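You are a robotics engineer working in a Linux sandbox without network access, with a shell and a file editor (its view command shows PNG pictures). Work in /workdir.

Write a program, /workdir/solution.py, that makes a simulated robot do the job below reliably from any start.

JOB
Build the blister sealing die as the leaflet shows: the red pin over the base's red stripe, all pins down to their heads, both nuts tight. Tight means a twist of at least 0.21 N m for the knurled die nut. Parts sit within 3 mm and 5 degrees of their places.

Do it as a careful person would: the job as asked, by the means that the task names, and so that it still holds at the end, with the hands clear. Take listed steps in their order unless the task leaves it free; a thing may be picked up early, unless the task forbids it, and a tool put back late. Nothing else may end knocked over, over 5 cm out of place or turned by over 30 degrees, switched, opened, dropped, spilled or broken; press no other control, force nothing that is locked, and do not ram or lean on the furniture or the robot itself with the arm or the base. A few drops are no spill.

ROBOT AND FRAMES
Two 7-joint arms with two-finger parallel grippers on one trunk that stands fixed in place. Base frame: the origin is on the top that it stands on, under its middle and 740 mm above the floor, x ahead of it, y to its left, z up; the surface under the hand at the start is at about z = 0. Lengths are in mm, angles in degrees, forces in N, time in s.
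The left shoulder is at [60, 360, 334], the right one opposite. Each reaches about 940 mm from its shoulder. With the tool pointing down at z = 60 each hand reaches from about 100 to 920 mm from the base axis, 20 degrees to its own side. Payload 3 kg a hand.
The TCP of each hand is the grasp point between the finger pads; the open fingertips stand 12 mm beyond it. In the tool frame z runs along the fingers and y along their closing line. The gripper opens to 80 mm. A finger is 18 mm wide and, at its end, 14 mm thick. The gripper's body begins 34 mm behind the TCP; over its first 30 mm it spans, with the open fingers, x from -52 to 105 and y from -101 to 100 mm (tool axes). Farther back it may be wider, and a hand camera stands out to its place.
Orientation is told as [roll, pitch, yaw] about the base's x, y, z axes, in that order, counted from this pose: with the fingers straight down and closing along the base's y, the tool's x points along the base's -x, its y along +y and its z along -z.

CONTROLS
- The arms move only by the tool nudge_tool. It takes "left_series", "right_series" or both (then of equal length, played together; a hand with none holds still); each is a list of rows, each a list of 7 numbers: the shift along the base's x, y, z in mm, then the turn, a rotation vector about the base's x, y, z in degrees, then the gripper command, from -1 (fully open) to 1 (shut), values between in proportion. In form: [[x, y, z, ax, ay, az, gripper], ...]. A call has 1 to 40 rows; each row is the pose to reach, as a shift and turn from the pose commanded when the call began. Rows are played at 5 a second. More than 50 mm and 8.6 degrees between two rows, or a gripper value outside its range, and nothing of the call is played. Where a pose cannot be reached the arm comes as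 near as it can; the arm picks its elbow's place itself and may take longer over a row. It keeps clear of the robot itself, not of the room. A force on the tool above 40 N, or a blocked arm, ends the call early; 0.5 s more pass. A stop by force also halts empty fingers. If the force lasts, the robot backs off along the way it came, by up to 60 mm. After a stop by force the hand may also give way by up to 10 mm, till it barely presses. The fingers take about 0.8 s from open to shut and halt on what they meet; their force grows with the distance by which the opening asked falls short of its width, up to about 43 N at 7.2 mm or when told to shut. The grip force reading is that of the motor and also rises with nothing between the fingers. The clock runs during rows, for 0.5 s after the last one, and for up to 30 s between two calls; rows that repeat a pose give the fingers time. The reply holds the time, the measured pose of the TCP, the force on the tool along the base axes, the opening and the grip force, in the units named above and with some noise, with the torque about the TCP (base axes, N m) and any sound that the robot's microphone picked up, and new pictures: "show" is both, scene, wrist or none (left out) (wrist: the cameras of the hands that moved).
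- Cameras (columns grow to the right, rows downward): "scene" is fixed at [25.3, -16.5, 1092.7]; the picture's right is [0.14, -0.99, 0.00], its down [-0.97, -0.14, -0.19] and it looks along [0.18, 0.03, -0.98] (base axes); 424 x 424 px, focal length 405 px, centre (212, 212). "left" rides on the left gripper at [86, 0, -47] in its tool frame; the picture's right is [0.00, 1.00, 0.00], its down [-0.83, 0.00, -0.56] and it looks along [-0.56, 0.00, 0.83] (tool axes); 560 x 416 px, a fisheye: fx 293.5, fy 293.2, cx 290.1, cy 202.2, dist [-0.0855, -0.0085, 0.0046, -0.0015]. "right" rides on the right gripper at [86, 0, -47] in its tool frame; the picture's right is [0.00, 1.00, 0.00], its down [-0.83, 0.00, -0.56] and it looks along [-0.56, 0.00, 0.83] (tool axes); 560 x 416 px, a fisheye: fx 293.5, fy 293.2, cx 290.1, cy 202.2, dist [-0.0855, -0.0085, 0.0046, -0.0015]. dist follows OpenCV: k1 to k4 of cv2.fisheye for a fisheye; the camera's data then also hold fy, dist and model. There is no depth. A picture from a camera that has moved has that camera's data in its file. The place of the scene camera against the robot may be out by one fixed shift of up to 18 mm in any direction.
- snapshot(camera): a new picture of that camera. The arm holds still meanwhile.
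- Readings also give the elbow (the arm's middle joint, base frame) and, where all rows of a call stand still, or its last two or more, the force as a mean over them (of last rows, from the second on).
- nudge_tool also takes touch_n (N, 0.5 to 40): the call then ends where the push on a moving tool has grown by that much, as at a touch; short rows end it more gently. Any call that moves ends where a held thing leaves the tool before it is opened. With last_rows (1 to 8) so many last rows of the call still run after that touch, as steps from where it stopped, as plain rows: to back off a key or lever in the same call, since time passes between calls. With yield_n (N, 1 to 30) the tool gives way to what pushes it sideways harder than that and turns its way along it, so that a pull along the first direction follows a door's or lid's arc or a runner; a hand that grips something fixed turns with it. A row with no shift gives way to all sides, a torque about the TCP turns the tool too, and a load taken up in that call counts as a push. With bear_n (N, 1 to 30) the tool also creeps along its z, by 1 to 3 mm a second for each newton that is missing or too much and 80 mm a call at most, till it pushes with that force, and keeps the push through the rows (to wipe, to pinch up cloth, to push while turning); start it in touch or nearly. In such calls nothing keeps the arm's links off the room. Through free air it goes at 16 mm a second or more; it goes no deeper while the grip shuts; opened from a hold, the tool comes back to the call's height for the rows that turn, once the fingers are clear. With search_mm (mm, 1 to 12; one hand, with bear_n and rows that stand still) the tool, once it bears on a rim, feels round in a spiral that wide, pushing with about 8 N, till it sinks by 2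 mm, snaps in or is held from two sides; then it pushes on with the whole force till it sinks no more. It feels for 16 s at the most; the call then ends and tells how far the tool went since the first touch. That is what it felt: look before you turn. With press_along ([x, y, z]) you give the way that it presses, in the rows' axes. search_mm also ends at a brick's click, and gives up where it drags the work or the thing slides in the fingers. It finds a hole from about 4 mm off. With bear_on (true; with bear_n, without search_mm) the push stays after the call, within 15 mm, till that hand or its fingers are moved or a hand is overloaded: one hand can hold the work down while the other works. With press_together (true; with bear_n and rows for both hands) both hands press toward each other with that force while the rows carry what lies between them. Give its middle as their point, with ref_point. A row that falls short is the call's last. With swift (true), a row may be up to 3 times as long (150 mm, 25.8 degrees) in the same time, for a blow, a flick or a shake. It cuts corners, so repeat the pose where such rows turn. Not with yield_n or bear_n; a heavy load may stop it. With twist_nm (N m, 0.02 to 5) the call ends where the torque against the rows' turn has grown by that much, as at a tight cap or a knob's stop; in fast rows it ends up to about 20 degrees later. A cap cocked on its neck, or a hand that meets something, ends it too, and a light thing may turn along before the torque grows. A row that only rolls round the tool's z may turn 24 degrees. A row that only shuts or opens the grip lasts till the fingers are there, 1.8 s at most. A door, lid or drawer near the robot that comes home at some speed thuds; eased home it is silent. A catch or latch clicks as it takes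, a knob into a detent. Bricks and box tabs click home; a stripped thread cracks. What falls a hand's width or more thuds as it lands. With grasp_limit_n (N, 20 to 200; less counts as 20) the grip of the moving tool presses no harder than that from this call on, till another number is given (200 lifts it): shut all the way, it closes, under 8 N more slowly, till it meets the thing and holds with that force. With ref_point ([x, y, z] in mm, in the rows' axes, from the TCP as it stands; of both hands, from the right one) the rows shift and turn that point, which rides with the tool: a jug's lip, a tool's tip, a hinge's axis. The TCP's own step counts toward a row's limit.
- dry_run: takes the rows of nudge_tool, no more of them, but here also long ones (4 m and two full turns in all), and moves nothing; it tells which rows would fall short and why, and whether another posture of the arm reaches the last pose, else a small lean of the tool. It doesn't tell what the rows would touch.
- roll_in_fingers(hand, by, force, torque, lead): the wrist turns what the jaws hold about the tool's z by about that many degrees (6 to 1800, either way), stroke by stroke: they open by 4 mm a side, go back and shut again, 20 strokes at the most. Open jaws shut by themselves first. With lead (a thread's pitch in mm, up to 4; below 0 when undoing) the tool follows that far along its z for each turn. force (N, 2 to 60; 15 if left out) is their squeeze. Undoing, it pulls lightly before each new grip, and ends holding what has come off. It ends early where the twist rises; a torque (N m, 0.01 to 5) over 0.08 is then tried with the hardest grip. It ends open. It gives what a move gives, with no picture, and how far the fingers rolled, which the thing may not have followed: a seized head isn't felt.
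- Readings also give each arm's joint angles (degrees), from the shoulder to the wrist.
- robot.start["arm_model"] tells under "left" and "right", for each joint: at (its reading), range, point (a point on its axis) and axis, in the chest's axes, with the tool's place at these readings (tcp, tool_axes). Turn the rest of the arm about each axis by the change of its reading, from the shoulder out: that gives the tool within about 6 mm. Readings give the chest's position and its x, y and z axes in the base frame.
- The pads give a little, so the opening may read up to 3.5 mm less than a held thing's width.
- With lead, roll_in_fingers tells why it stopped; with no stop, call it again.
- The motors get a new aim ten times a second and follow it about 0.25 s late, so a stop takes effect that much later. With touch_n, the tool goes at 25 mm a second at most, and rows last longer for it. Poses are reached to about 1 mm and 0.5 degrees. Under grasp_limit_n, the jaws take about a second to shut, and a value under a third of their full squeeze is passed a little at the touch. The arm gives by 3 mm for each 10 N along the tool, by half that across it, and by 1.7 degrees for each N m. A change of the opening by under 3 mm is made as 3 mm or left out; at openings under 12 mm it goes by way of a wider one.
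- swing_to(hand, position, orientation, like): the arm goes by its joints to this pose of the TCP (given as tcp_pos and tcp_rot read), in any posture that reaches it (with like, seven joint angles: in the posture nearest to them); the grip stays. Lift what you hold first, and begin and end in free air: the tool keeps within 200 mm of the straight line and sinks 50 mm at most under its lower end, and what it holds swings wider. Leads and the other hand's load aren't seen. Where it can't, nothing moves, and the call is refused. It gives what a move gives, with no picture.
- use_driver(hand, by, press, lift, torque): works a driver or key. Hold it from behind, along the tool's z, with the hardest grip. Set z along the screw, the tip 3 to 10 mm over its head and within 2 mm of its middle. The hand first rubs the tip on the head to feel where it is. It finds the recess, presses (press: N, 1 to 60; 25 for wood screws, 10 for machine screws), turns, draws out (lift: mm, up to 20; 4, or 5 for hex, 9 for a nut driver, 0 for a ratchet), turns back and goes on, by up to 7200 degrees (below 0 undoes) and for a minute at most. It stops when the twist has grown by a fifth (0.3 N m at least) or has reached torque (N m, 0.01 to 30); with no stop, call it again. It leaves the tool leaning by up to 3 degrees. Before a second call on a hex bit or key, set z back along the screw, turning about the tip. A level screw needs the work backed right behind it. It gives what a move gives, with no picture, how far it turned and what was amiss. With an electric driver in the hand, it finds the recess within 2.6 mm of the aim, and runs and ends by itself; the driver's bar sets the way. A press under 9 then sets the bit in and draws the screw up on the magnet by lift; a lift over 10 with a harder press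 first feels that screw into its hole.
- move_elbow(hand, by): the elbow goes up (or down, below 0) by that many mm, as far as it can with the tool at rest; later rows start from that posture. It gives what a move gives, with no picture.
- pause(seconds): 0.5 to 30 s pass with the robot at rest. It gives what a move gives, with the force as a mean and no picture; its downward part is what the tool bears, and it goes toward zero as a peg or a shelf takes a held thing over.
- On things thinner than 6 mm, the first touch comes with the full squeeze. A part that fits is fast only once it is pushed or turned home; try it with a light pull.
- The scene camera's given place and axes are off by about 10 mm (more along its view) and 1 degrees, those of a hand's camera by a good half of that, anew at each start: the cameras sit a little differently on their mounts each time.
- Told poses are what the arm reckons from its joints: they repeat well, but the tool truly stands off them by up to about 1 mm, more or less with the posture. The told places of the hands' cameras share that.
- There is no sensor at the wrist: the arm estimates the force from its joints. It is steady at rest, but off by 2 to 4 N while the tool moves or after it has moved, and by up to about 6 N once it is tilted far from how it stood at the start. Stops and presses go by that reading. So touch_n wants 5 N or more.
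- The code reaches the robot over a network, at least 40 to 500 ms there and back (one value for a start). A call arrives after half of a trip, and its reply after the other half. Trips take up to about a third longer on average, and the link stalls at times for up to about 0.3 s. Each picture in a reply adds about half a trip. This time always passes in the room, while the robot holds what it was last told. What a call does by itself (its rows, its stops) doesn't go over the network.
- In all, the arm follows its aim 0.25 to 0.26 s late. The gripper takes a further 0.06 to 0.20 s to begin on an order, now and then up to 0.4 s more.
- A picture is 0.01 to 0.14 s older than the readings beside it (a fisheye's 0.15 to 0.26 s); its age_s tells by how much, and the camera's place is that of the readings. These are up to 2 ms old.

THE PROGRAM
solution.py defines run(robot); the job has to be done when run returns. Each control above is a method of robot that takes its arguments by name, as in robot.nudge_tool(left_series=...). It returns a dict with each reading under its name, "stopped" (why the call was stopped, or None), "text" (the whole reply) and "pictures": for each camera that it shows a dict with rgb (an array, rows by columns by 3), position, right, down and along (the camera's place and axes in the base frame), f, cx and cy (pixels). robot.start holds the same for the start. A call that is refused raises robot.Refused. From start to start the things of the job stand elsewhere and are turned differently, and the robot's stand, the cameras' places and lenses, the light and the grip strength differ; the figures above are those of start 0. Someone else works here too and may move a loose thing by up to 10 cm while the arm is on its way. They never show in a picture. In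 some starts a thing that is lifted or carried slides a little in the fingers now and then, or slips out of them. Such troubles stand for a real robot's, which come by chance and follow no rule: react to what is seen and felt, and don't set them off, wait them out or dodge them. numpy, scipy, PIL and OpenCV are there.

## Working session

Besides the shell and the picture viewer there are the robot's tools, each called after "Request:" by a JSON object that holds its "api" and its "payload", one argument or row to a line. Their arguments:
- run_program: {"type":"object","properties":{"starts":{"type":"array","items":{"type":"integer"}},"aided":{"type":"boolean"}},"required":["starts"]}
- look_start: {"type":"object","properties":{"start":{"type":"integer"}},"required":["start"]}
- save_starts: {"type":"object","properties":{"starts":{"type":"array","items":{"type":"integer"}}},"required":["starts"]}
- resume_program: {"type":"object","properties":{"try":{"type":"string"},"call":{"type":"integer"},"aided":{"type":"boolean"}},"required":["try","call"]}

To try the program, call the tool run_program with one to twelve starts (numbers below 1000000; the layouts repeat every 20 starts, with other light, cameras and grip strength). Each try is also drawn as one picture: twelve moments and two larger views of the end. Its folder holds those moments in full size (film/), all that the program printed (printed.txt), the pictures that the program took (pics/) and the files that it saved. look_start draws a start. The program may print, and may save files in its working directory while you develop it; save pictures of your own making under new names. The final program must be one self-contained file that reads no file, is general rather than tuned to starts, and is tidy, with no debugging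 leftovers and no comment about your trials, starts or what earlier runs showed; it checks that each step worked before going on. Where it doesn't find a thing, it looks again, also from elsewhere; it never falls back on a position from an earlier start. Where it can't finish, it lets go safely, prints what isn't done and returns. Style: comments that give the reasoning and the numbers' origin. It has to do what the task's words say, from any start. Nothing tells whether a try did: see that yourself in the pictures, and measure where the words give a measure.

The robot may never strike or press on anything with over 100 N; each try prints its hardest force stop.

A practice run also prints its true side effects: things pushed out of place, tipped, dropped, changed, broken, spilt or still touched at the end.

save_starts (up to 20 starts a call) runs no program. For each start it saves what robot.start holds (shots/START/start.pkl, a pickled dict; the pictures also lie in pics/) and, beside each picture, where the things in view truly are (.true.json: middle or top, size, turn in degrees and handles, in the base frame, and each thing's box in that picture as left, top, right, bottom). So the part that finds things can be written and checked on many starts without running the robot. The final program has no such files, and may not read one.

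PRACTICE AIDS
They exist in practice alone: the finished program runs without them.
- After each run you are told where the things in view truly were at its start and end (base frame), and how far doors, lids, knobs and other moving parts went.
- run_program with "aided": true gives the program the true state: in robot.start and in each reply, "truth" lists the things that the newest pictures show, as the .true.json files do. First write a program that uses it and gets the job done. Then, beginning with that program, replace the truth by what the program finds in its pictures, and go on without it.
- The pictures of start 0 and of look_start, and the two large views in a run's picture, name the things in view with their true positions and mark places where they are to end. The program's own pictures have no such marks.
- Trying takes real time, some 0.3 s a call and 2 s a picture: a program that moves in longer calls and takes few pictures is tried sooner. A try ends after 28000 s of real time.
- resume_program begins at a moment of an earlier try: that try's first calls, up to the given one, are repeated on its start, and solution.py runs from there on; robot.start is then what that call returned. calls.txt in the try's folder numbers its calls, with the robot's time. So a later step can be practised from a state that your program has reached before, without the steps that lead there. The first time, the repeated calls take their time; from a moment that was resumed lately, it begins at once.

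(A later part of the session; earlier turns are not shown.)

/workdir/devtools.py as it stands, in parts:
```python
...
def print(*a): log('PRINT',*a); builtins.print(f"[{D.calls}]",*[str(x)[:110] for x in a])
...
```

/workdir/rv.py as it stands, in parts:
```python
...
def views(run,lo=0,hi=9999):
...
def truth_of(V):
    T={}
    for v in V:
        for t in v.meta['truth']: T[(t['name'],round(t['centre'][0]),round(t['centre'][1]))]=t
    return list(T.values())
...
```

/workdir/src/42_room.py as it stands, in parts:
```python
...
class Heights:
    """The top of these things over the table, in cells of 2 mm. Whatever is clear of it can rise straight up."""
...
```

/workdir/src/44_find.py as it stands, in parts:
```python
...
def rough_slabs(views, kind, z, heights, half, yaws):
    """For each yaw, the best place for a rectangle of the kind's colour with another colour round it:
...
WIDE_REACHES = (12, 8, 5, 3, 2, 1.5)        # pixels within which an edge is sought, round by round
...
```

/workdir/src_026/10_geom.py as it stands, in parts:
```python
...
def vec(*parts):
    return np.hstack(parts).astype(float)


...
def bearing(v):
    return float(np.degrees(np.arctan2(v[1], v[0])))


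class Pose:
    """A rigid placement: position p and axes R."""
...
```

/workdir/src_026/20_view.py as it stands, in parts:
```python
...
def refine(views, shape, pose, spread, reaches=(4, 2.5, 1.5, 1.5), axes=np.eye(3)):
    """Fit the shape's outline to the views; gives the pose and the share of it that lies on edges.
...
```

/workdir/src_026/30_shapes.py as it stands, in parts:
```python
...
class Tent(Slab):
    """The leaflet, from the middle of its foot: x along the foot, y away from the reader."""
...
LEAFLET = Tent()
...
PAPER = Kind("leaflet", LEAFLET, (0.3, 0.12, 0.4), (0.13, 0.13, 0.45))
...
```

```bash
cd /workdir && cat src/60_plan.py && sed -n 278,300p src/70_job.py && cat lg.sh && ls runs | tail -30
```

```text
# ------------------------------------------------------------------ choosing grasps

class Seat:
    """Where a part may go: its poses there, how far it sinks along the stud or hole that guides it, and
    how far short of the end it is let go: by fall as a rule, by slack at the most."""

    def __init__(self, kind, poses, depth=0.0, fall=0.0, slack=0.0, on_base=True):
        self.kind, self.local, self.on_base = kind, poses, on_base
        self.depth, self.fall, self.slack = depth, fall, slack
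        self.threaded = on_base and kind is DIE_NUT
        self.cost = 0.0         # of a resting place: that of going on from it
        self.leeway = 0.0       # and the tilt from which the part still settles there

    def poses(self, hand):
        return [hand.base @ pose for pose in self.local] if self.on_base else self.local

    def home(self, hand):
        """The part's pose in the finished die."""
        return self.poses(hand)[0].raised(STACK - THREAD_START if self.threaded else 0)


def spun(place):
    return [Pose(place, turn(UP, spin)) for spin in range(0, 360, 15)]


# Heights over the base's top. The studs rise 54 mm; spacer 28, cavity plate 10 and gasket 5 make a stack of 43.
STUD_HEIGHT, STACK = 54.0, 43.0
THREAD_START = 51.0         # a nut drops 3 mm over the stud's plain end before the thread takes it
FIRST_STROKE = -150.0       # clockwise, to start a nut


def leaflet_seats():
    """The seats in the leaflet's order; those of one kind may be filled in any order. Parts are let go just short
    of the end, since a push on the loose plates rocks them."""
    return [*(Seat(DIE_SPACER, spun(vec(stud, 0)), STUD_HEIGHT, 2.5, 40) for stud in STUD_HOLES),
            Seat(CAVITY_PLATE, [Pose([0, 0, 38])], STUD_HEIGHT - 28, 2.5, 8),
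            Seat(GASKET, [Pose([0, 0, STACK])], STUD_HEIGHT - 38, 2.5, 7),
            *(Seat(BRASS_PIN, spun(vec(hole, STACK - 18)), 18, 3.5, 8) for hole in BRASS_HOLES),
            Seat(RED_PIN, spun(vec(RED_HOLE, STACK - 18)), 18, 3.5, 8),
            *(Seat(DIE_NUT, spun(vec(stud, THREAD_START)), STUD_HEIGHT - THREAD_START) for stud in STUD_HOLES)]


Grasp = namedtuple("Grasp", "cost hand pose span held")     # span before the jaws shut, held after it
Placing = namedtuple("Placing", "cost part short")      # the part's pose, and how far above it the hand must stop

PLAY = 6.0                  # between each open finger and the part


def holds(thing, makeshift):
    """Where the jaws may shut on the thing: (cost, closing line, ends of the gripped band, shift of the hand).

    Makeshift holds leave it to the shutting jaws to turn a lying part square, or to draw a plate toward them."""
    kind, pose = thing.kind, thing.pose
    band, across = np.outer(kind.band, UP), unit(np.cross(UP, pose.axis))
    if kind.shape is PLATE:     # off its middle, its weight tries to turn it in the fingers
        return [((x / 22) ** 2 + out / 6, pose.R[:, 1], vec(x, side * WEB_Y, 0) + band, side * out * pose.R[:, 1])
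                for x in range(-45, 46, 15) for side in (-1, 1) for out in ((0, 14) if makeshift else [0])]
    if abs(pose.axis[2]) > 0.99:
        ways, shifts = [(0, closing, band) for closing in circle(24)[:12]], (0, -4, 4)
    else:       # a slender part is the more readily turned
        lying, shifts = abs(pose.axis[2]) < 0.5, (0, -4, 4, -7, 7)
        skews = [0] if not (makeshift and lying) else range(-45, 46, 15) if kind.shape is PIN else (-20, 0, 20)
        ways = [(abs(skew / 15), turn(UP, skew) @ across, band) for skew in skews]
        ways += [(1 + abs(skew / 10), turn(UP, skew) @ pose.axis, np.outer((0, kind.shape.height), UP))
                 for skew in ((-20, 0, 20) if makeshift else [0]) if abs(pose.axis[2]) < 0.25]
    return [(cost + abs(shift) / 6, closing, ends, shift * unit(np.cross(UP, closing)))
            for cost, closing, ends in ways for shift in shifts]


def grasp_poses(thing, makeshift):
    """Tool poses that close on the thing, each as (cost, pose, the ends of the band that is gripped)."""
    kind, pose = thing.kind, thing.pose
    # A lying part is taken leaning by about 45 degrees and set down leaning the other way, which stands it up.
    leans = [0, *(sign * lean for lean in (10, 20, 30, 40, 45, 50) for sign in (-1, 1))]
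    if kind.shape is PLATE:
        leans = range(-30, 31, 5)
    lift = (kind.hold - np.mean(kind.band)) * max(pose.axis[2], 0)
    for (cost, closing, ends, shift), sign in itertools.product(holds(thing, makeshift), (-1, 1)):
        level, band = unit(sign * closing * [1, 1, 0]), pose.apply(ends)
        tipped = shortest_turn(level, sign * closing)
        for lean in leans:
            axes = tipped @ tool(bearing(level) - 90, lean)
            yield cost + (lean / 28) ** 2, Pose(band.mean(0) + lift * along_pads(axes) + shift, axes), band


def along_pads(axes):
    """The direction nearest to straight up in which open fingers slide past what is between them."""
    return unit(UP - axes[2, 1] * axes[:, 1])


def as_held(thing, grasp):
    """The thing's pose in the tool frame; a spacer has no top, so it counts from the end toward the hand."""
    pose = thing.pose
    if thing.kind is DIE_SPACER and pose.axis @ grasp.axis > 0:
        pose = pose @ Pose(SPACER.height * UP, turn([1, 0, 0], 180))
    return grasp.inverse() @ pose


def centred(kind, held):
    """The pose in the tool frame that shutting jaws give the part: square between the pads, in their middle."""
    spot = np.mean(kind.band) * UP
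    if kind.shape is PLATE:
        spot[:2] = held.inverse().p[:2] * [1, 0] + [0, np.sign(held.inverse().p[1]) * WEB_Y]
        squared = shortest_turn(held.R[:, 1], held.R[:, 1] * [0, 1, 0]) @ held.R
    elif end_on(held):
        spot, squared = kind.shape.middle, shortest_turn(held.axis, held.axis * [0, 1, 0]) @ held.R
    else:
        squared = shortest_turn(held.axis, held.axis * [1, 0, 1]) @ held.R
    return Pose(held.apply(spot) * [1, 0, 1] - squared @ spot, squared)


def grasps(hand, thing, others, makeshift):
    """The ways in which this hand can take the thing from among the others, a Grasp each."""
    options = [(cost + hand.strain(pose), pose, band) for cost, pose, band in grasp_poses(thing, makeshift)]
    options = [option for option in options if option[0] < 30]
    if not options:
        return []
    # The fingertips keep 1 mm over all things; but a plate on the bare table needs all its height.
    around, with_it = Heights(others, least=-1 if thing.kind.shape is PLATE else 0), Heights(others + [thing])
    poses = [pose for _, pose, _ in options]
    targets = np.array([band.mean(0) for *_, band in options])
    spans = [thing.kind.span(as_held(thing, pose)) + round(2 * abs(pose.local(target)[1]))
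             for pose, target in zip(poses, targets)]
    shut_tips = box_corners((-8, -0.4, TIP), (8, 0.4, TIP))[::2]      # they must not catch what lies underneath
    jaws = {span: np.vstack([finger_points(span + 2 * PLAY, 1.5), shut_tips * [1, span, 1]]) for span in set(spans)}
    fingers, body = placed([jaws[span] for span in spans], poses), placed(BODY, poses)
    # Where something is in the way, the grasp is taken that much higher up.
    rises = -np.minimum.reduce([around.gaps(fingers) - 1, with_it.gaps(body, 4) - 3,
                                around.gaps(hand.forearm(poses), 20) - 10]).clip(max=0)
    # A close shave costs extra, and so does a grasp whose target the camera can't see on the way.
    extras = 0.8 * (around.gaps(fingers, 4) + rises < -1e-3) + 0.4 * (around.gaps(body, 12) + rises < 0)
    extras += 1.5 * ~around.shows(placed(CAMERA_PLACE[None], poses)[:, 0] + HOVER * UP, targets)
    found = []
    for (cost, pose, band), span, rise, extra, barred in zip(options, spans, rises, extras, crowded(poses)):
        pose = pose.raised(rise)
        line = pose.local(np.linspace(*band, 25))
        reach = length(band[1] - band[0])
        covered = reach * np.mean((np.abs(line[:, 0]) < 8.5) & (line[:, 2] > -7) & (line[:, 2] < TIP - 0.5))
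        if covered >= min(4, 0.6 * reach) and not barred:       # the length of band that is between the pads
            cost += extra + 3 * max(1 - covered / min(reach, 11), 0)
            found.append(Grasp(cost, hand, pose, span, centred(thing.kind, as_held(thing, pose))))
    return found


def eased(part, held, seat):
    """The part's pose at a resting place, tipped within the leeway so that the hand leans by less."""
    down, shape = (part @ held.inverse()).axis, seat.kind.shape
    tip = np.clip(angle(down, -UP) - 25, 0, seat.leeway)
    if not tip:
        return part
    middle = part.apply(shape.middle)
    part = Pose(middle, turn(np.cross(down, -UP), tip)) @ part.shifted(-middle)
    return part.raised(-part.apply(shape.bulk)[:, 2].min())


def best_placing(hand, held, seat, around):
    """The easiest way to bring a part that is held so to the seat: a Placing, or None."""
    parts, back = [eased(part, held, seat) for part in seat.poses(hand)], held.inverse()
    tools = [part @ back for part in parts]
    leans = np.array([180 - pose.tilt for pose in tools])
    # Beyond 56 degrees the wrist comes down on the table; a nut's stroke would swing a leaning hand round.
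    if leans.min() > (12 if seat.threaded else 56):
        return None
    costs, shorts = (leans / 40) ** 2, np.zeros(len(tools))
    for degrees in np.linspace(0, FIRST_STROKE, 6) if seat.threaded else [0]:
        poses = [turned_about(pose, part.p, degrees) for pose, part in zip(tools, parts)]
        fingers, body = placed(finger_points(seat.kind.span(held) + 2 * PLAY), poses), placed(BODY, poses)
        shorts = np.maximum.reduce([shorts, -around.gaps(fingers), 3 - around.gaps(body, 4),
                                    10 - around.gaps(hand.forearm(poses), 20)])
        costs += [hand.strain(pose) / (3 if seat.threaded else 1) for pose in poses]
        costs += 0.4 * (around.gaps(body, 12) + shorts < 0)
    if seat.threaded:       # the stroke must not pass the end of the last joint
        costs[np.array([not -190 < hand.polar(pose)[2] + hand.sign * FIRST_STROKE < 100 for pose in tools])] = np.inf
    costs = np.where((shorts > seat.slack + 0.5) | (leans > 56) | crowded(tools), np.inf, costs + shorts / 6)
    best = int(costs.argmin())
    return Placing(costs[best], parts[best], shorts[best]) if np.isfinite(costs[best]) else None


class Placer:
    """Pairs grasps with placings among these things, and remembers the placings that it has worked out."""

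    def __init__(self, things):
        self.around, self.known = Heights(things), {}

    def cost(self, grasp, seat):
        # Grasps that differ only by a turn about a round part's axis place it alike.
        axes = grasp.held.R if seat.kind.shape is PLATE else grasp.held.axis
        key = grasp.hand, seat, *np.rint(grasp.held.p), *np.rint(20 * axes.ravel())
            placing = best_placing(grasp.hand, grasp.held, seat, self.around)
            self.known[key] = placing.cost if placing else np.inf
        return grasp.cost + self.known[key] + seat.cost

    def best_plan(self, options, seats):
        """The cheapest pair of a grasp and a placing: (grasp, seat, placing), or None."""
        best, least = None, np.inf
        for grasp, seat in sorted(itertools.product(options, seats), key=lambda pair: pair[0].cost + pair[1].cost):
            if grasp.cost + seat.cost >= least:
                break
            if self.cost(grasp, seat) < least:
                placing = best_placing(grasp.hand, grasp.held, seat, self.around)
                if placing:
                    best, least = (grasp, seat, placing), self.cost(grasp, seat)
        return best


RESTING_AXES = ([UP], circle(8), [-UP])     # upright, lying any way round, upside down


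def resting_spots(hands, around):
    """The roomiest places on the bench: four that both arms reach, and for each arm one in its easy reach."""
    places = np.dstack([Heights.X, Heights.Y, around.z])
    clear = (around.z < 1) & on_bench(places, hands[0].base) & ~on_columns(places) & (Heights.X > 110)
    room = ndimage.distance_transform_edt(clear, Heights.STEP)
    radii = [np.linalg.norm((places - hand.shoulder)[..., :2], axis=-1) for hand in hands]
    shared = np.all([(320 < radius) & (radius < 750) for radius in radii], 0)
    for zone in 4 * [shared] + [(400 < radius) & (radius < 650) for radius in radii]:
        cell = np.unravel_index((room * zone).argmax(), room.shape)
        if zone[cell] and room[cell] > 28:      # enough for the open fingers
            yield places[cell]
            room *= np.linalg.norm(places - places[cell], axis=-1) > 90


def resting_seats(kind, hands, around, axes):
    """Places to put a turned part down with one of these axes, and take it anew."""
    seats = []
    for spot in resting_spots(hands, around):
        for axis in axes:
            poses = [kind.shape.resting(axis).shifted(spot) @ spin for spin in spun(np.zeros(3))]
            # A part rights itself from 0.6 of its tipping angle; a pin stands only if it is set down truly.
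            tipping = 0 if kind.shape is PIN else bearing((kind.shape.middle[2], kind.shape.r[0]))
            leeway = 0.6 * tipping if axis[2] else 12
            seats.append(Seat(kind, poses, slack=4 if leeway else 1, on_base=False))
            seats[-1].leeway = leeway
    return seats
                    return plan[:2]
        raise Stuck(f"no way was found to take the {thing.kind.name}")

    def within_reach(self, thing, grasp, seat, placing):
        """Try the whole way in a dry run; the end that fails is shunned from then on."""
        hand, airspace = grasp.hand, self.airspace(thing)
        self.use(hand)
        overview, seated = hand.overview(grasp.pose, airspace), placing.part @ grasp.held.inverse()
        onward = hand.route(grasp.pose, seated.raised(seat.depth), airspace, grasp.held.apply(thing.kind.shape.bulk))
        stroke = [turned_about(seated, placing.part.p, k / 4 * FIRST_STROKE) for k in range(5 if seat.threaded else 1)]
        legs = [hand.route(hand.aim, overview, airspace), [hand.clear_of(airspace, grasp.pose.raised(HOVER))],
                [grasp.pose], onward, stroke, [stroke[-1].raised(70)]]
        reached = hand.reach(*legs)
        if reached < len(legs):
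            hand.shunned.append((grasp.pose if reached < 3 else seated, 4))
        return reached == len(legs)

    # ---- taking a part

    def close_views(self, thing, grasp):
        """Two pictures on the way down to the grasp; the hand turns for them if the thing would be hidden."""
        hand, hover, views = grasp.hand, grasp.pose.raised(HOVER), []
        others, bulk = Heights(self.things(but=thing)), thing.pose.apply(thing.kind.shape.bulk)
#!/bin/sh
# lg.sh run from to : compact log between call numbers
awk -v a=$2 -v b=$3 'match($0,/^\[[0-9]+/){n=substr($0,2,RLENGTH-1)+0} n>=a&&n<=b' runs/$1/log.txt | sed -E 's/stopped in row/row/; s/the force on the tool//; s/ stops so far.*//; s/ cpu [0-9.]+//; s/\((left|right) hand\)://; s/changed by as much.*/touch/; s/ Tz [-0-9.]+//; s/ q [-0-9,]+//; s/nudge //; s/ [0-9]+s\]/]/; s/ +/ /g; s/\[ /[/g; s/; the commanded.*//; s/head pan, tilt.*//' | cut -c1-${4:-200}
024_start14
025_start1
026_start10
026_start11
026_start13
026_start16
026_start17
026_start2
026_start3
026_start6
026_start8
026_start9
027_start20
027_start21
027_start24
027_start25
027_start27
027_start32
027_start34
027_start35
027_start38
027_start39
028_start21
028_start22
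028_start25
028_start27
028_start30
028_start31
028_start32
028_start41
```

```bash
cd /workdir && grep -v "nudge\|swing" runs/028_start30/log.txt | head -40 | cut -c1-220; echo ------; grep -v "nudge\|swing" runs/028_start32/log.txt | head -24 | cut -c1-220; cat src/42_room.py
```

```text
[135 186s] calibrate mount [-2.2  4.6 -3.9  0.4 -0.   0.7] base [ 249.3 -128.    12.8] tilt 0.0 yaw -90.0 q 0.97 from [ 251.3 -130.8   12. ] cpu 0.1
[160 223s] calibrate mount [ 0.7 -1.8 -6.2 -0.5  0.5  0.1] base [ 249.4 -128.4   11.6] tilt 0.0 yaw -90.1 q 0.98 from [ 251.3 -130.8   12. ] cpu 0.1
[160 223s] find_plate cavity plate [229.4 206.6  26.3] tilt 0.7 yaw -89.9 truth [230. 205.  26.] tilt 0 yaw -90.0 ERR [-0.6  1.6  0.3] cpu 0.9
[160 223s] find_plate gasket [ 228.8 -463.8   19.6] tilt 0.3 yaw -90.2 truth [ 230.  -465.    21.5] tilt 0 yaw -90.0 ERR [-1.2  1.2 -1.9] cpu 1.1
[160 223s] find_turned spacer 0.74@[ 370 -363   17]/0 0.69@[ 379 -314   17]/0 0.33@[ 327 -482   15]/90 cpu 1.1
[160 223s] find_turned brass pin 0.72@[ 356 -140   18]/0 0.68@[174  -3  18]/0 0.66@[423 -36  17]/0 cpu 0.7
[160 223s] find_turned red pin 0.77@[122 -68  19]/0 0.25@[ 281 -201   11]/76 cpu 1.0
[160 223s] find_turned nut 0.84@[ 361 -413   11]/0 0.83@[ 351 -466   11]/0 cpu 0.3
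[160 223s] take_stock 
      tray [ 364.7 -392.1   12. ] tilt 0.0 yaw -100.8
      rack [359.6 118.5  30. ] tilt 0.0 yaw -90.0
      base [ 249.4 -128.2   12.2] tilt 0.0 yaw -90.0
      leaflet [ 448.1 -130.7    0. ] tilt 0.0 yaw -90.5
      brass pin [173.6  -2.8  -0.2] tilt 0.0 yaw 0.0
      brass pin [ 355.9 -140.3    0.1] tilt 0.0 yaw 0.0
      red pin [121.7 -68.3   0.6] tilt 0.0 yaw 0.0
      spacer [ 379.3 -314.     3.4] tilt 0.0 yaw 0.0
      spacer [ 370.3 -363.     3.1] tilt 0.0 yaw 0.0
      brass pin [423.2 -35.6  -0.6] tilt 0.0 yaw 0.0
      nut [ 361.2 -412.5    3. ] tilt 0.0 yaw 0.0
      cavity plate [229.4 206.6  26.3] tilt 0.7 yaw -89.9
      gasket [ 228.8 -463.8   19.6] tilt 0.3 yaw -90.2
      nut [ 351.1 -466.5    2.9] tilt 0.0 yaw 0.0
      cpu 7.2
[160 223s] STATE next_action
[164 240s]   dry left hand would fall short: row 13 (row 13: the arm would meet the robot's body; short by 7.0 mm and 0.0 degrees; another posture of the arm reaches the last pose)
[165 240s]   dry left hand would fall short: row 9, 11, 12, 13 (row 9: the arm would meet the other arm; short by 10.0 mm and 1.0 degrees; another posture of the arm reaches the last pose
[166 240s]   dry left hand would fall short: row 13, 14 (row 13: the arm would meet the robot's body; short by 26.0 mm and 0.0 degrees; another posture of the arm reaches the last pose)
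[167 240s] within_reach PLAN gasket at [ 228.8 -463.8   19.6] tilt 0.3 yaw -90.2 -> left cost 4.3+0.6 grasp [ 266.4 -433.9   28.4] rpy [  0.1 -30.  -90.2] place [286.8 -97.9  64.3] rpy [ -0.  -30.3 -90. ] short 0.0  cpu 
[176 257s] fit_plate gasket 0.90 [ 230.  -464.7   21.6] tilt 0.1 yaw -90.0 truth [ 230.  -465.    21.5] tilt 0 yaw -90.0 ERR [0.  0.3 0.1] cpu 0.1
[177 257s] within_reach PLAN gasket at [ 230.  -464.7   21.6] tilt 0.1 yaw -90.0 -> left cost 3.8+0.6 grasp [ 267.5 -434.7   29.5] rpy [ -0.1 -30.  -90. ] place [286.8 -98.   63.8] rpy [  0. -30. -90.] short 0.0  cpu 0.1
[188 269s] fit_held gasket change [-0.1 -0.  -0.1] 0.1deg; world [ 229.3 -464.1   40.9] tilt 0.2 yaw -90.1 truth [ 229.  -464.    40.5] tilt 0 yaw -90.0 ERR [ 0.3 -0.1  0.4] cpu 0.4
[191 273s] lower gasket ok=True over seat [ 0.3 -0.2  0.3] cpu 0.0
[199 289s] STATE next_action
[200 289s]   dry left hand would fall short: row 13 (row 13: the arm would meet the robot's body; short by 3.0 mm and 0.0 degrees; another posture of the arm reaches the last pose)
[201 289s]   dry left hand would fall short: row 9, 11, 12, 13 (row 9: the arm would meet the other arm; short by 9.0 mm and 1.0 degrees; another posture of the arm reaches the last pose)
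[202 289s]   dry left hand would fall short: row 13, 14 (row 13: the arm would meet the robot's body; short by 25.0 mm and 0.0 degrees; another posture of the arm reaches the last pose)
[203 289s] within_reach PLAN gasket at [ 229.  -464.9   21.5] tilt 0.3 yaw -90.2 -> left cost 4.3+0.6 grasp [ 266.6 -435.    30.2] rpy [  0.1 -30.  -90.2] place [286.8 -97.9  64.3] rpy [ -0.  -30.3 -90. ] short 0.0  cpu 
[212 306s] fit_plate gasket 0.91 [ 229.4 -464.1   21.5] tilt 0.1 yaw -90.1 truth [ 229.  -464.    21.5] tilt 0 yaw -90.0 ERR [ 0.4 -0.1 -0. ] cpu 0.1
[213 306s] within_reach PLAN gasket at [ 229.4 -464.1   21.5] tilt 0.1 yaw -90.1 -> left cost 3.7+0.6 grasp [ 266.9 -434.2   29.4] rpy [ -0.1 -30.  -90.1] place [286.8 -98.   63.8] rpy [  0. -30. -90.] short 0.0  cpu 0.1
------
[79 120s] calibrate mount [ 8.9 -3.8 -6.2 -0.8 -0.2 -0.6] base [ 248.2 -128.8   12.5] tilt 0.0 yaw -89.7 q 0.96 from [ 247.8 -134.3   12. ] cpu 0.1
[104 162s] calibrate mount [-4.7  4.1  9.4  0.9 -0.2  0.2] base [ 249.3 -128.9   12.1] tilt 0.0 yaw -89.9 q 0.94 from [ 247.8 -134.3   12. ] cpu 0.2
[104 162s] find_plate cavity plate [229.3 204.5  27.6] tilt 0.5 yaw -89.9 truth [230. 205.  26.] tilt 0 yaw -90.0 ERR [-0.7 -0.5  1.6] cpu 4.2
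[104 162s] find_plate gasket [ 229.9 -464.9   21.2] tilt 0.5 yaw -89.8 truth [ 230.  -465.    21.5] tilt 0 yaw -90.0 ERR [-0.1  0.1 -0.3] cpu 1.1
[104 162s] find_turned spacer 0.74@[ 379 -269   18]/0 0.70@[ 382 -219   18]/0 0.33@[ 354 -395   18]/102 0.33@[247  22   8]/103 0.25@[ 479 -238   23]/90 cpu 1.7
[104 162s] find_turned brass pin 0.78@[405 -23  19]/0 0.76@[502 119  18]/0 0.48@[312 -59  16]/33 0.30@[ 227 -523    9]/90 0.27@[ 212 -436    9]/90 0.25@[ 289 -539    7]/134 cpu 5.8
[104 162s] find_turned red pin 0.87@[463 144  18]/0 0.27@[ 282 -203    9]/70 cpu 0.7
[104 162s] find_turned nut 0.84@[ 377 -319   12]/0 0.80@[ 375 -374   12]/0 cpu 0.2
[104 162s] take_stock 
      tray [ 379.7 -298.5   12. ] tilt 0.0 yaw -92.4
      rack [359.6 120.1  30. ] tilt 0.0 yaw -89.8
      leaflet [ 469.  -180.7    0. ] tilt 0.0 yaw -90.5
      base [ 248.8 -128.9   12.3] tilt 0.0 yaw -89.8
      brass pin [322.2 -58.8   0.8] tilt 32.6 az -180 yaw -7.4
      spacer [ 379.5 -269.4    4.4] tilt 0.0 yaw 0.0
      spacer [ 382.3 -219.3    4.3] tilt 0.0 yaw 0.0
      nut [ 377.4 -319.5    4.1] tilt 0.0 yaw 0.0
      brass pin [405.4 -23.1   0.5] tilt 0.0 yaw 0.0
      nut [ 374.7 -374.4    4.1] tilt 0.0 yaw 0.0
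      cavity plate [229.3 204.5  27.6] tilt 0.5 yaw -89.9
      gasket [ 229.9 -464.9   21.2] tilt 0.5 yaw -89.8
      red pin [463.1 143.9   0.1] tilt 0.0 yaw 0.0
      brass pin [501.5 119.1   0.2] tilt 0.0 yaw 0.0
      cpu 16.9
# ------------------------------------------------------------------ the room as a height map

class Thing:
    def __init__(self, kind, pose, score=1.0):
        self.kind, self.pose, self.score = kind, pose, score        # score: how well it was seen

    @property
    def middle(self):
        return self.pose.apply(self.kind.shape.middle)


def grid_over(low, high, step):
    return np.meshgrid(np.arange(low[0], high[0], step), np.arange(low[1], high[1], step), indexing="ij")


def on_bench(points, base):
    """Which points are over the bench, whose edges are 430 ahead of the base's middle and 630 to its sides."""
    return np.all(np.abs(points - base.p)[..., :2] < (410, 605), -1)


def placed(points, poses):
    """The points of a rigid thing at each of these poses."""
    axes, origins = np.float32([pose.R.T for pose in poses]), np.float32([pose.p for pose in poses])
    return np.float32(points) @ axes + origins[:, None]


class Heights:
    """The top of these things over the table, in cells of 2 mm. Whatever is clear of it can rise straight up."""

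    LOW, HIGH, STEP = vec(-100, -800), vec(900, 800), 2.0
    X, Y = grid_over(LOW, HIGH, STEP)

    def __init__(self, things, least=0.0):
        self.z = np.full(self.X.shape, least, np.float32)
        self._grown = {0: self.z}
        for thing in things:
            reach = length(thing.kind.shape.half) + 20
            (a, b), (c, d) = (self.cells(thing.pose.p + s * reach) for s in (-1, 1))
            part = np.s_[a:c + 1, b:d + 1]
            self.z[part] = np.maximum(self.z[part], thing.kind.shape.tops(thing.pose, self.X[part], self.Y[part]))

    def cells(self, points):
        cells = np.rint((points[..., :2] - np.float32(self.LOW)) / self.STEP).astype(np.int32)
        return tuple(np.clip(cells[..., k], 0, self.z.shape[k] - 1) for k in (0, 1))

    def under(self, points, margin=0):
        """The greatest height within the margin round each point."""
        if margin not in self._grown:
            size = 2 * int(margin / self.STEP) + 1
            self._grown[margin] = cv2.dilate(self.z, cv2.getStructuringElement(cv2.MORPH_ELLIPSE, (size, size)))
        return self._grown[margin][self.cells(points)]

    def gaps(self, clouds, margin=0):
        """How far each cloud of points may sink before it touches; below zero, how far it must rise."""
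        return (clouds[..., 2] - self.under(clouds, margin)).min(-1)

    def shows(self, eye, points):
        """Which of the points can be seen from the eye."""
        shown = np.ones(points.shape[:-1], bool)
        for share in np.linspace(0.2, 0.9, 14) ** 2:
            way = points + share * (eye - points)
            shown &= way[..., 2] > self.under(way) - 2
        return shown
```

```bash
cd /workdir && cat src/44_find.py
```

```text
# ------------------------------------------------------------------ finding things in pictures

WORK_LOW, WORK_HIGH = (-30, -750), (720, 700)       # where the arms can work
ROBOT_FRONT = 250       # the arms' feet and shoulders, seen against the table, stay behind this x


def vantage(view, points):
    """How good the view is for these points: the nearer and the steeper, the better."""
    sight = view.camera.p - points
    distance = np.linalg.norm(sight, axis=-1)
    return (sight[..., 2] / distance) ** 2 * 300 / distance


def best_views(views, point, count):
    seeing = [view for view in views if view.sees(view.project(point[None]))[0]] or views
    return sorted(seeing, key=lambda view: -vantage(view, point))[:count]


class Plan:
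    """The level plane at height z, pieced together from pictures: each place mostly from its best view.
    A draped plan is lifted over known things, to where a small part would lie on them."""

    STEP = 4.0

    def __init__(self, views, z, heights, draped=False):
        x, y = grid_over(WORK_LOW, WORK_HIGH, self.STEP)
        self.views, self.points = views, np.dstack([x, y, z + 0 * x])
        if draped:
            self.points[..., 2] = np.clip(heights.under(self.points) + 8, z, 70)
        self.pixels = [np.float32(view.project(self.points)) for view in views]
        weights = np.float32([view.sees(pixels) * heights.shows(view.camera.p, self.points)
                              * vantage(view, self.points) ** 4 for view, pixels in zip(views, self.pixels)])
        self.weights = weights / (weights.sum(0) + 1e-7)

    def cell(self, point):
        cell = np.rint((point[:2] - WORK_LOW) / self.STEP).astype(int)
        return tuple(np.clip(cell, 0, np.subtract(self.points.shape[:2], 1)))

    def of(self, measure):
        return np.float32(sum(weight * sample(measure(view), pixels)
                              for view, pixels, weight in zip(self.views, self.pixels, self.weights)))


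def rough_slabs(views, kind, z, heights, half, yaws):
    """For each yaw, the best place for a rectangle of the kind's colour with another colour round it:
    (score, pose), best first."""
    step, rim = Plan.STEP, 14.0
    plan = Plan(views, z, heights)
    like = plan.of(lambda view: view.likeness(kind))
    if kind is PAPER:       # the robot is white as well
        like *= plan.points[..., 0] > ROBOT_FRONT
    reach = step * np.ceil(length(half + rim) / step)
    x, y = grid_over((-reach, -reach), (reach + 1, reach + 1), step)
    found = []
    for yaw in yaws:
        local = Pose(np.zeros(3), turn(UP, yaw)).local(np.dstack([x, y, 0 * x]))[..., :2]
        outside = (np.abs(local) - half).max(-1)
        inner, ring = outside < 0, (outside > 0) & (outside < rim)
        if kind is PAPER:       # the strip at its foot goes on toward the back
            ring &= local[..., 1] < 0
        score = cv2.filter2D(like, -1, np.float32(inner / inner.sum() - ring / ring.sum()),
                             borderType=cv2.BORDER_CONSTANT)
        cell = np.unravel_index(score.argmax(), score.shape)
        found.append((float(score[cell]), Pose(plan.points[cell], turn(UP, yaw))))
    return sorted(found, key=lambda entry: -entry[0])


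WIDE_REACHES = (12, 8, 5, 3, 2, 1.5)        # pixels within which an edge is sought, round by round


def find_leaflet(views, known):
    """The leaflet, which faces the robot: its pose or None. Its white foot and the known poses give guesses,
    its edges decide."""
    half = vec(Tent.HALF, 30)
    feet = [pose @ Pose([0, -half[1], 0]) for _, pose in
            rough_slabs(views, PAPER, 0, Heights([]), half, range(-135, -44, 3))[:8]]
    fits = [refine(views, LEAFLET, foot, (15, 15, 0, 0, 0, 4), (20, 15) + WIDE_REACHES) for foot in feet + known]
    pose, quality = max(fits, key=lambda fit: fit[1])
    return pose if quality > 0.48 else None     # about half of its outline must lie on edges


def both_ways(pose):
    return [pose, pose @ Pose(np.zeros(3), turn(UP, 180))]


def find_slab(views, kind, z, heights, least_quality=0.25):
    """A flat thing whose top is at z: its pose or None. In full view its edges fit with 0.55 or more."""
    score, pose = rough_slabs(views, kind, z, heights, kind.shape.half, range(-180, 0, 3))[0]
    fits = [refine(best_views(views, pose.p, 3), kind.shape, way, (10, 10, 0, 0, 0, 3), WIDE_REACHES)
            for way in both_ways(pose)]
    pose, quality = max(fits, key=lambda fit: fit[1])
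    return pose if score > 0.4 and quality > least_quality else None


def find_base(views, heights):
    """The die's base, with its x toward the red stripe: its pose or None."""
    def redness(pose):
        stripe = pose.apply([[STRIPE_X, y, 0] for y in range(-40, 41, 10)])
        return sum(sample(view.likeness(RED_PIN), view.project(stripe)).sum() for view in views)

    pose = find_slab(views, BLUE_BASE, BASE_TOP, heights)
    return pose and max(both_ways(pose), key=redness)


def find_plate(views, kind, heights):
    """A plate on its stand, or wherever and however tilted it has come to lie: its pose or None."""
    _, rough = best_of(rough_slabs(views, kind, z - kind.band[0], heights, PLATE.half, range(-180, 0, 3))[0]
                       for z in (STAND_TOP, 50))        # 50 is the height of the cavity plate's top in the die
    views = best_views(views, rough.p, 4)
    score, pose = fit_plate(views, kind, rough)
    if score < 0.7:     # less than a level plate in full view scores, so it may be tilted
        x, y, z = np.meshgrid(*2 * [np.arange(-30, 31, 6)], np.arange(5, 70, 12) - rough.p[2])
        shifts, guesses = np.column_stack([x.ravel(), y.ravel(), z.ravel()]), []
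        for angles in itertools.product(range(-40, 41, 10), range(-24, 25, 8), (-6, 0, 6)):
            tilted = rough @ Pose(np.zeros(3), Rotation.from_euler("xyz", angles, degrees=True).as_matrix())
            scores = sum(face_score(view, kind, tilted, shifts) for view in views)
            guesses.append((scores.max(), tilted.shifted(shifts[scores.argmax()])))
        guesses.sort(key=lambda guess: -guess[0])
        score, pose = best_of([(score, pose)] + [fit_plate(views, kind, guess) for _, guess in guesses[:6]])
    return pose if score > 0.35 else None


def near_any(thing, others):
    reach = thing.kind.shape.half[1] + 12
    return any(other.kind is thing.kind and length((other.middle - thing.middle)[:2]) < reach for other in others)


def project_shifted(view, places, shifts):
    """The places' pixels for each of these small shifts."""
    start = view.project(places)
    slopes = np.array([view.project(places + step) - start for step in np.eye(3)])
    return np.float32(start) + np.tensordot(np.float32(shifts), np.float32(slopes), 1)


def colour_share(view, kind, places, shifts):
    """For each shift of the places, how much of the kind's colour the picture has there."""
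    pixels = project_shifted(view, places, shifts)
    seen = view.sees(pixels)
    return (sample(view.likeness(kind), pixels) * seen).sum(1) / np.maximum(seen.sum(1), 1)


def face_score(view, kind, pose, shifts):
    """For each shift of a plate, how well its colour fills its face and ends at its rims."""
    inside, outside = (np.vstack([rectangle(*np.add(PLATE_HALF, off), step=25)[0],
                                  rectangle(*np.subtract(WINDOW_HALF, off), step=25)[0]]) for off in (-6, 8))
    return colour_share(view, kind, pose.apply(inside), shifts) - colour_share(view, kind, pose.apply(outside), shifts)


def outline_score(view, kind, pose, shifts):
    """For each shift of the pose, how well outline and colour fit the picture (0 to 1)."""
    points, _, normals = outline_in(view, kind.shape, pose)
    if len(points) < 20:
        return np.zeros(len(shifts))
    doubled = np.column_stack([normals[:, 0] ** 2 - normals[:, 1] ** 2, 2 * normals[:, 0] * normals[:, 1]])
    edges = sample(view.edges, project_shifted(view, pose.apply(points), shifts))
    edge = edges.reshape(len(shifts), -1) @ np.float32(doubled).ravel() / len(points)
    return np.maximum(edge, 0) * (0.2 + 0.8 * colour_share(view, kind, pose.apply(kind.shape.skin), shifts))


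def agreed_score(views, kind, pose, shifts=np.zeros((1, 3))):
    """The mean of the two best views' scores: two must agree, while a third may have the part hidden."""
    return np.sort([outline_score(view, kind, pose, shifts) for view in views], 0)[-2:].mean(0)


def scored_fit(views, kind, pose, spread, **options):
    pose, quality = refine(views, kind.shape, pose, spread, **options)
    return float(np.sqrt(agreed_score(views, kind, pose)[0] * quality)), pose


def best_of(scored):
    return max(scored, key=lambda entry: entry[0])


def climb(views, kind, pose, pivots, lifts):
    """The best fitting pose that small turns about these axes and small shifts lead to from this one."""
    steps, best = (-3, -1.5, 0, 1.5, 3), 0.0
    shifts = np.array(list(itertools.product(steps, steps, lifts)))
    for _ in range(5):
        middle = pose.apply(kind.shape.middle)
        options = [pose] + [Pose(middle, turn(pivot, degrees)) @ pose.shifted(-middle)
                            for pivot in pivots for degrees in (-8, 8)]
        scores = np.array([agreed_score(views, kind, option, shifts) for option in options])
        if scores.max() < best + 0.01:
            break
        option, shift = np.unravel_index(scores.argmax(), scores.shape)
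        best, pose = scores.max(), options[option].shifted(shifts[shift])
    return pose


def fit_turned(views, kind, floor, centre, radius, step):
    """The part of this kind near the centre, in whatever posture it rests: (score, pose)."""
    around = floor.under(centre + np.vstack([0 * UP, 10 * circle(8), 22 * circle(8)]))
    # It rests on what is there, on the lowest floor round about or, since the die is hollow, on the base.
    levels = [around[0], around.min(), BASE_TOP if around.max() > 45 else around[0]]
    levels = {round(level / 3): level for level in levels}.values()
    x, y = grid_over((-radius, -radius), (radius + 0.1, radius + 0.1), step)
    shifts = np.column_stack([x.ravel(), y.ravel(), 0 * x.ravel()])

    def rough(axes, count):
        found = []
        for axis, level in itertools.product(axes, levels):
            pose = kind.shape.resting(axis).shifted(vec(centre[:2], level))
            scores = agreed_score(views, kind, pose, shifts)
            found.append((scores.max(), pose.shifted(shifts[scores.argmax()])))
        return [pose for _, pose in sorted(found, key=lambda entry: -entry[0])[:count]]

    def fitted(pose, odds, spread):
        score, pose = scored_fit(views, kind, pose, spread)
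        return odds * score, pose

    # The freer a fit is, the better it looks by chance; so the odds go down from standing to lying to leaning.
    fits = [fitted(pose, 1, (3, 3, 0.7, 0, 0, 0)) for pose in rough([UP], 2)]
    if best_of(fits)[0] < 0.7:
        lying = rough(circle(16)[:8] if kind.shape is SPACER else [*circle(16), -UP], 3)
        fits += [fitted(climb(views, kind, pose, [UP], [0]), 0.95, (3, 3, 0.7, 0, 0, 8)) for pose in lying]
        if 0.2 < best_of(fits)[0] < 0.6:
            odds = 0.85 if np.ptp(around) > 3 else 0.7       # with or without an edge to lean on
            for pose in lying[:1] + rough([*(circle(10) + UP), *(circle(10) - 0.6 * UP)], 2):
                pose = climb(views, kind, pose, [UP, np.cross(UP, pose.axis + 1e-6)], (-3, 0, 3))
                fits.append(fitted(pose, odds, (3, 3, 2, 12, 12, 12)))
    return best_of(fits)


def fit_plate(views, kind, guess):
    """The plate near this pose, either way round: (score, pose)."""
    return best_of(scored_fit(views, kind, way, (8, 8, 5, 3, 3, 3), reaches=WIDE_REACHES) for way in both_ways(guess))


def fit_held(view, kind, held):
    """The part's pose in the fingers, where it can only have slid along the pads and turned between them."""
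    axes, expected = view.tool.R, view.tool @ held
    if kind.shape is PLATE and expected.local(view.camera.p)[2] < 12:       # seen edge-on, it tells nothing
        return held
    x, y, z = np.meshgrid(np.arange(-12, 12.1), np.arange(-1.5, 1.6, 0.75), np.arange(-12, 12.1))
    slides = np.column_stack([x.ravel(), y.ravel(), z.ravel()])      # across the pads, by the tool's own error
    small = slides[np.abs(slides).max(1) < 2] @ axes.T
    pose = expected.shifted(small[outline_score(view, kind, expected, small).argmax()])
    still = scored_fit([view], kind, pose, (1, 0.4, 1, 0.3, 1.5, 0.3), axes=axes)
    rough = []
    for swing in np.arange(-10, 10.1) * (1.5 if kind.shape is PLATE else 3):
        pose = view.tool @ Pose(np.zeros(3), turn([0, 1, 0], swing)) @ held
        # One view tells depth poorly, so of poses that look alike the least slide is taken.
        scores = outline_score(view, kind, pose, slides @ axes.T) / (1 + (slides ** 2).sum(1) / 300 + (swing / 35) ** 2)
        rough.append((scores.max(), pose.shifted(axes @ slides[scores.argmax()])))
    slid = scored_fit([view], kind, best_of(rough)[1], (3, 0.4, 3, 0.3, 4, 0.3), axes=axes)
    if slid[0] > max(1.15 * still[0], 0.4):
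        return view.tool.inverse() @ slid[1]
    # Without a slide, the picture and the reckoning from the grasp are about equally good.
    return between(held, view.tool.inverse() @ still[1], 0.5) if still[0] > 0.4 else held


def fit_seated(views, kind, seat, depth):
    """The part on its stud or in its hole, at the seat or up to depth above it: (score, pose)."""
    x, y, z = np.meshgrid(*2 * [np.arange(-1.6, 1.7, 0.8)], np.arange(-1, depth + 0.1))     # the fits have play
    shifts = np.column_stack([x.ravel(), y.ravel(), z.ravel()])
    scores = agreed_score(views, kind, seat, shifts) * np.where(shifts[:, 2] > 1, 0.85, 1)
    pose = seat.shifted(shifts[scores.argmax()])
    if kind.shape is PLATE:
        return scored_fit(views, kind, pose, (2, 2, 4, 2, 2, 1), reaches=WIDE_REACHES)
    return scored_fit(views, kind, pose, (0.5, 0.5, 1.5, 1, 1, 0))


def find_turned(plan, kind, floor, searched, wanted):
    """The things that may be parts of the kind, within the plan's searched cells, best first.
    The search ends early once as many as are wanted have been seen clearly."""
    def promise(view):      # a round spot of the kind's colour and size
        like, radius = view.likeness(kind), kind.shape.radius * view.focal[0] / view.camera.p[2]
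        spot, around = (cv2.GaussianBlur(like, (0, 0), size * radius) for size in (0.6, 2.7))
        return view.roundness * (spot - 0.6 * around)

    level = plan.of(promise) * searched
    peaks = np.argwhere((level == ndimage.maximum_filter(level, 7)) & (level > 0.004))
    kept = []
    for i, j in sorted(peaks, key=lambda p: -level[tuple(p)])[:20]:
        centre = plan.points[i, j]
        seeing = [v for v in plan.views if floor.shows(v.camera.p, vec(centre[:2], floor.under(centre) + 20))]
        views = best_views(seeing or plan.views, centre, 3)
        score, pose = fit_turned(views, kind, floor, centre, 18, 2.0)
        thing = Thing(kind, pose, score)
        # One view tells no depth; and the corners of rack and clamps look like a part sunk into them.
        if len(views) < 2 or thing.middle[2] < floor.under(thing.middle) < 45:
            thing.score *= 0.7
        if thing.score > 0.22 and searched[plan.cell(thing.middle)]:
            ranked, kept = sorted(kept + [thing], key=lambda other: -other.score), []
            for other in ranked:
                if not near_any(other, kept):
                    kept.append(other)
        if sum(other.score > 0.6 for other in kept) >= wanted:
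            break
    return kept
```

```bash
cd /workdir && cat tl.py | head -60; cat rv.py | head -40; ls runs/028_start30/pics | head -50
```

```text
from tplan import *
n=int(sys.argv[1]); j=make(n)
for s in sum(j.steps[:3],[]):
    th=next(t for t in j.loose if t.kind is s.kind); j.loose.remove(th); th.pose=s.poses(j.hands[0])[0]; j.built[s]=th
th=next(t for t in j.loose if t.kind is BRASS_PIN); print(th.pose.p,th.pose.axis,j.hands[0].base.p)
others=j.things(but=th); around=Heights(others)
for az in range(0,360,45):
    th.pose=PIN.resting(turn(UP,az)[:,0]).shifted(vec(th.middle[:2],0))
    G=[g for h in j.hands for g in grasps(h,th,others)]
    print('az',az,len(G))
    for g in G:
        if g.held.axis[2]<-0.55:
            P=[best_placing(g.hand,g.held,s,around) for s in j.open_seats(BRASS_PIN)]
            print('  ',g.hand.side[0],round(g.cost,1),tp(g.pose),g.held.axis.round(2),g.held.p.round(),[p and (round(p.cost,1),round(p.short)) for p in P])
# load the views of a run: views(run) -> list of View with .meta
from dev import *
import json,os
def views(run,lo=0,hi=9999):
    f=open(f'/workdir/runs/{run}/views.pkl','rb'); M=[]
    while True:
        try: M.append(pickle.load(f))
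        except EOFError: break
    P=[p for p in sorted(glob.glob(f'/workdir/runs/{run}/pics/*.png'),key=lambda p:int(os.path.basename(p).split('_')[0])) if not os.path.basename(p).startswith('000')]
    assert len(P)>=len(M),(len(P),len(M))
    out=[]
    for m,p in zip(M,P):
        if not lo<=m['call']<=hi: continue
        j=json.load(open(p[:-4]+'.json')); j['rgb']=np.array(Image.open(p).convert('RGB'))
        v=View(j,Pose(m['p'],m['R']),m['width'],m['mount']); v.meta=m; v.file=p; out.append(v)
    return out
def crop(v,point,size=60,out=240):
    u=v.project(vec(point)[None])[0]; im=cv2.getRectSubPix(v.rgb,(size,size),(float(u[0]),float(u[1])))
    return cv2.resize(im,(out,out),interpolation=cv2.INTER_CUBIC)
import re
def stock(run,call):
    """things of the last take_stock at or before this call (fixtures only), from the log"""
    txt=open(f'/workdir/runs/{run}/log.txt').read(); out={}
    for m in re.finditer(r'\[(\d+) \d+s\] take_stock \n((?:      .*\n)+)',txt):
        if int(m[1])>call and out: break
        for l in m[2].split('\n'):
            k={'leaflet':PAPER,'tray':GREY_TRAY,'rack':WHITE_RACK,'base':BLUE_BASE}.get(l.split('[')[0].strip())
            if k: out[k]=Thing(k,Pose(vec([float(x) for x in l.split('[')[1].split(']')[0].split()]),turn(UP,float(l.split('yaw')[1]))))
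    T=list(out.values()); b=out[BLUE_BASE].pose
    for s in (-1,1): T.append(Thing(WOODEN_STAND,Pose([b.p[0]-20,b.p[1]+s*335,16],b.R)))
    return T+[Thing(STEEL_STUD,b@Pose(vec(s,0))) for s in STUD_HOLES]
def truth_of(V):
    T={}
    for v in V:
        for t in v.meta['truth']: T[(t['name'],round(t['centre'][0]),round(t['centre'][1]))]=t
    return list(T.values())
def plates_of(T):
    return [Thing(CAVITY_PLATE if 'cav' in t['name'] else GASKET,Pose(vec(t['centre'][:2],t['centre'][2]+t['size'][2]/2),turn(UP,t['yaw']))) for t in T if 'cavity' in t['name'] or 'gasket' in t['name']]
000_left.json
000_left.png
000_right.json
000_right.png
000_scene.json
000_scene.png
010_left.json
010_left.png
014_left.json
014_left.png
019_left.json
019_left.png
028_right.json
028_right.png
032_right.json
032_right.png
037_right.json
037_right.png
042_right.json
042_right.png
046_right.json
046_right.png
051_right.json
051_right.png
061_left.json
061_left.png
065_left.json
065_left.png
070_left.json
070_left.png
075_left.json
075_left.png
080_left.json
080_left.png
085_left.json
085_left.png
095_right.json
095_right.png
099_right.json
099_right.png
104_right.json
104_right.png
111_right.json
111_right.png
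115_right.json
115_right.png
120_right.json
120_right.png
128_left.json
128_left.png
```

```bash
cd /workdir && cat > tleaf.py <<'E'
from rv import *
import sys
run=sys.argv[1]
V=views(run,0,int(sys.argv[2]))
for k in range(0,len(V)-5,6):
    W=V[k:k+6]
    half=vec(Tent.HALF,30)
    rs=rough_slabs(W,PAPER,0,Heights([]),half,range(-135,-44,3))[:8]
    feet=[pose@Pose([0,-half[1],0]) for _,pose in rs]
    fits=[refine(W,LEAFLET,f,(15,15,0,0,0,4),(20,15)+WIDE_REACHES) for f in feet]
    print(k,[ (round(s,2),p.p[:2].round(),round(bearing(p.R[:,0]))) for s,p in rs[:3]])
    print('   ',[(round(q,2),p.p[:2].round(),round(bearing(p.R[:,0]))) for p,q in sorted(fits,key=lambda f:-f[1])[:3]])
print([t for t in truth_of(V) if 'leaf' in t['name']])
im=np.vstack([np.hstack([v.rgb for v in V[:3]]),np.hstack([v.rgb for v in V[3:6]])])
Image.fromarray(im).save('v/a.png')
E
python tleaf.py 028_start30 105; python tleaf.py 028_start32 72;  python tleaf.py 028_start30 40 >/dev/null
```

```text
0 [(0.53, array([ 474., -138.]), -90), (0.49, array([ 466., -122.]), -93), (0.49, array([ 466., -138.]), -87)]
    [(0.41, array([ 448., -136.]), -91), (0.41, array([ 448., -136.]), -91), (0.41, array([ 448., -136.]), -91)]
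6 [(0.58, array([ 474., -138.]), -90), (0.49, array([ 466., -138.]), -87), (0.49, array([ 470., -130.]), -93)]
    [(0.42, array([ 448., -135.]), -91), (0.42, array([ 448., -135.]), -91), (0.42, array([ 448., -135.]), -91)]
12 [(0.54, array([ 470., -138.]), -90), (0.52, array([ 466., -134.]), -93), (0.5, array([ 462., -142.]), -87)]
    [(0.38, array([ 447., -135.]), -91), (0.38, array([ 447., -135.]), -91), (0.38, array([ 447., -135.]), -91)]
[{'name': 'leaflet', 'centre': [544.0, -133.0, 133.0], 'size': [420.0, 193.0, 265.0], 'yaw': -90.0, 'tilt': 0, 'foot_top_z': [0.0, 265.0]}]
0 [(0.55, array([ 494., -182.]), -90), (0.52, array([ 490., -174.]), -93), (0.51, array([ 490., -182.]), -87)]
    [(0.47, array([ 464., -175.]), -91), (0.47, array([ 464., -175.]), -91), (0.39, array([ 465., -177.]), -90)]
6 [(0.54, array([ 494., -182.]), -90), (0.51, array([ 490., -178.]), -93), (0.48, array([ 482., -174.]), -96)]
    [(0.48, array([ 465., -175.]), -91), (0.48, array([ 465., -175.]), -91), (0.48, array([ 465., -175.]), -91)]
[{'name': 'leaflet', 'centre': [565.0, -182.0, 133.0], 'size': [420.0, 193.0, 265.0], 'yaw': -91.0, 'tilt': 0, 'foot_top_z': [0.0, 265.0]}]
```

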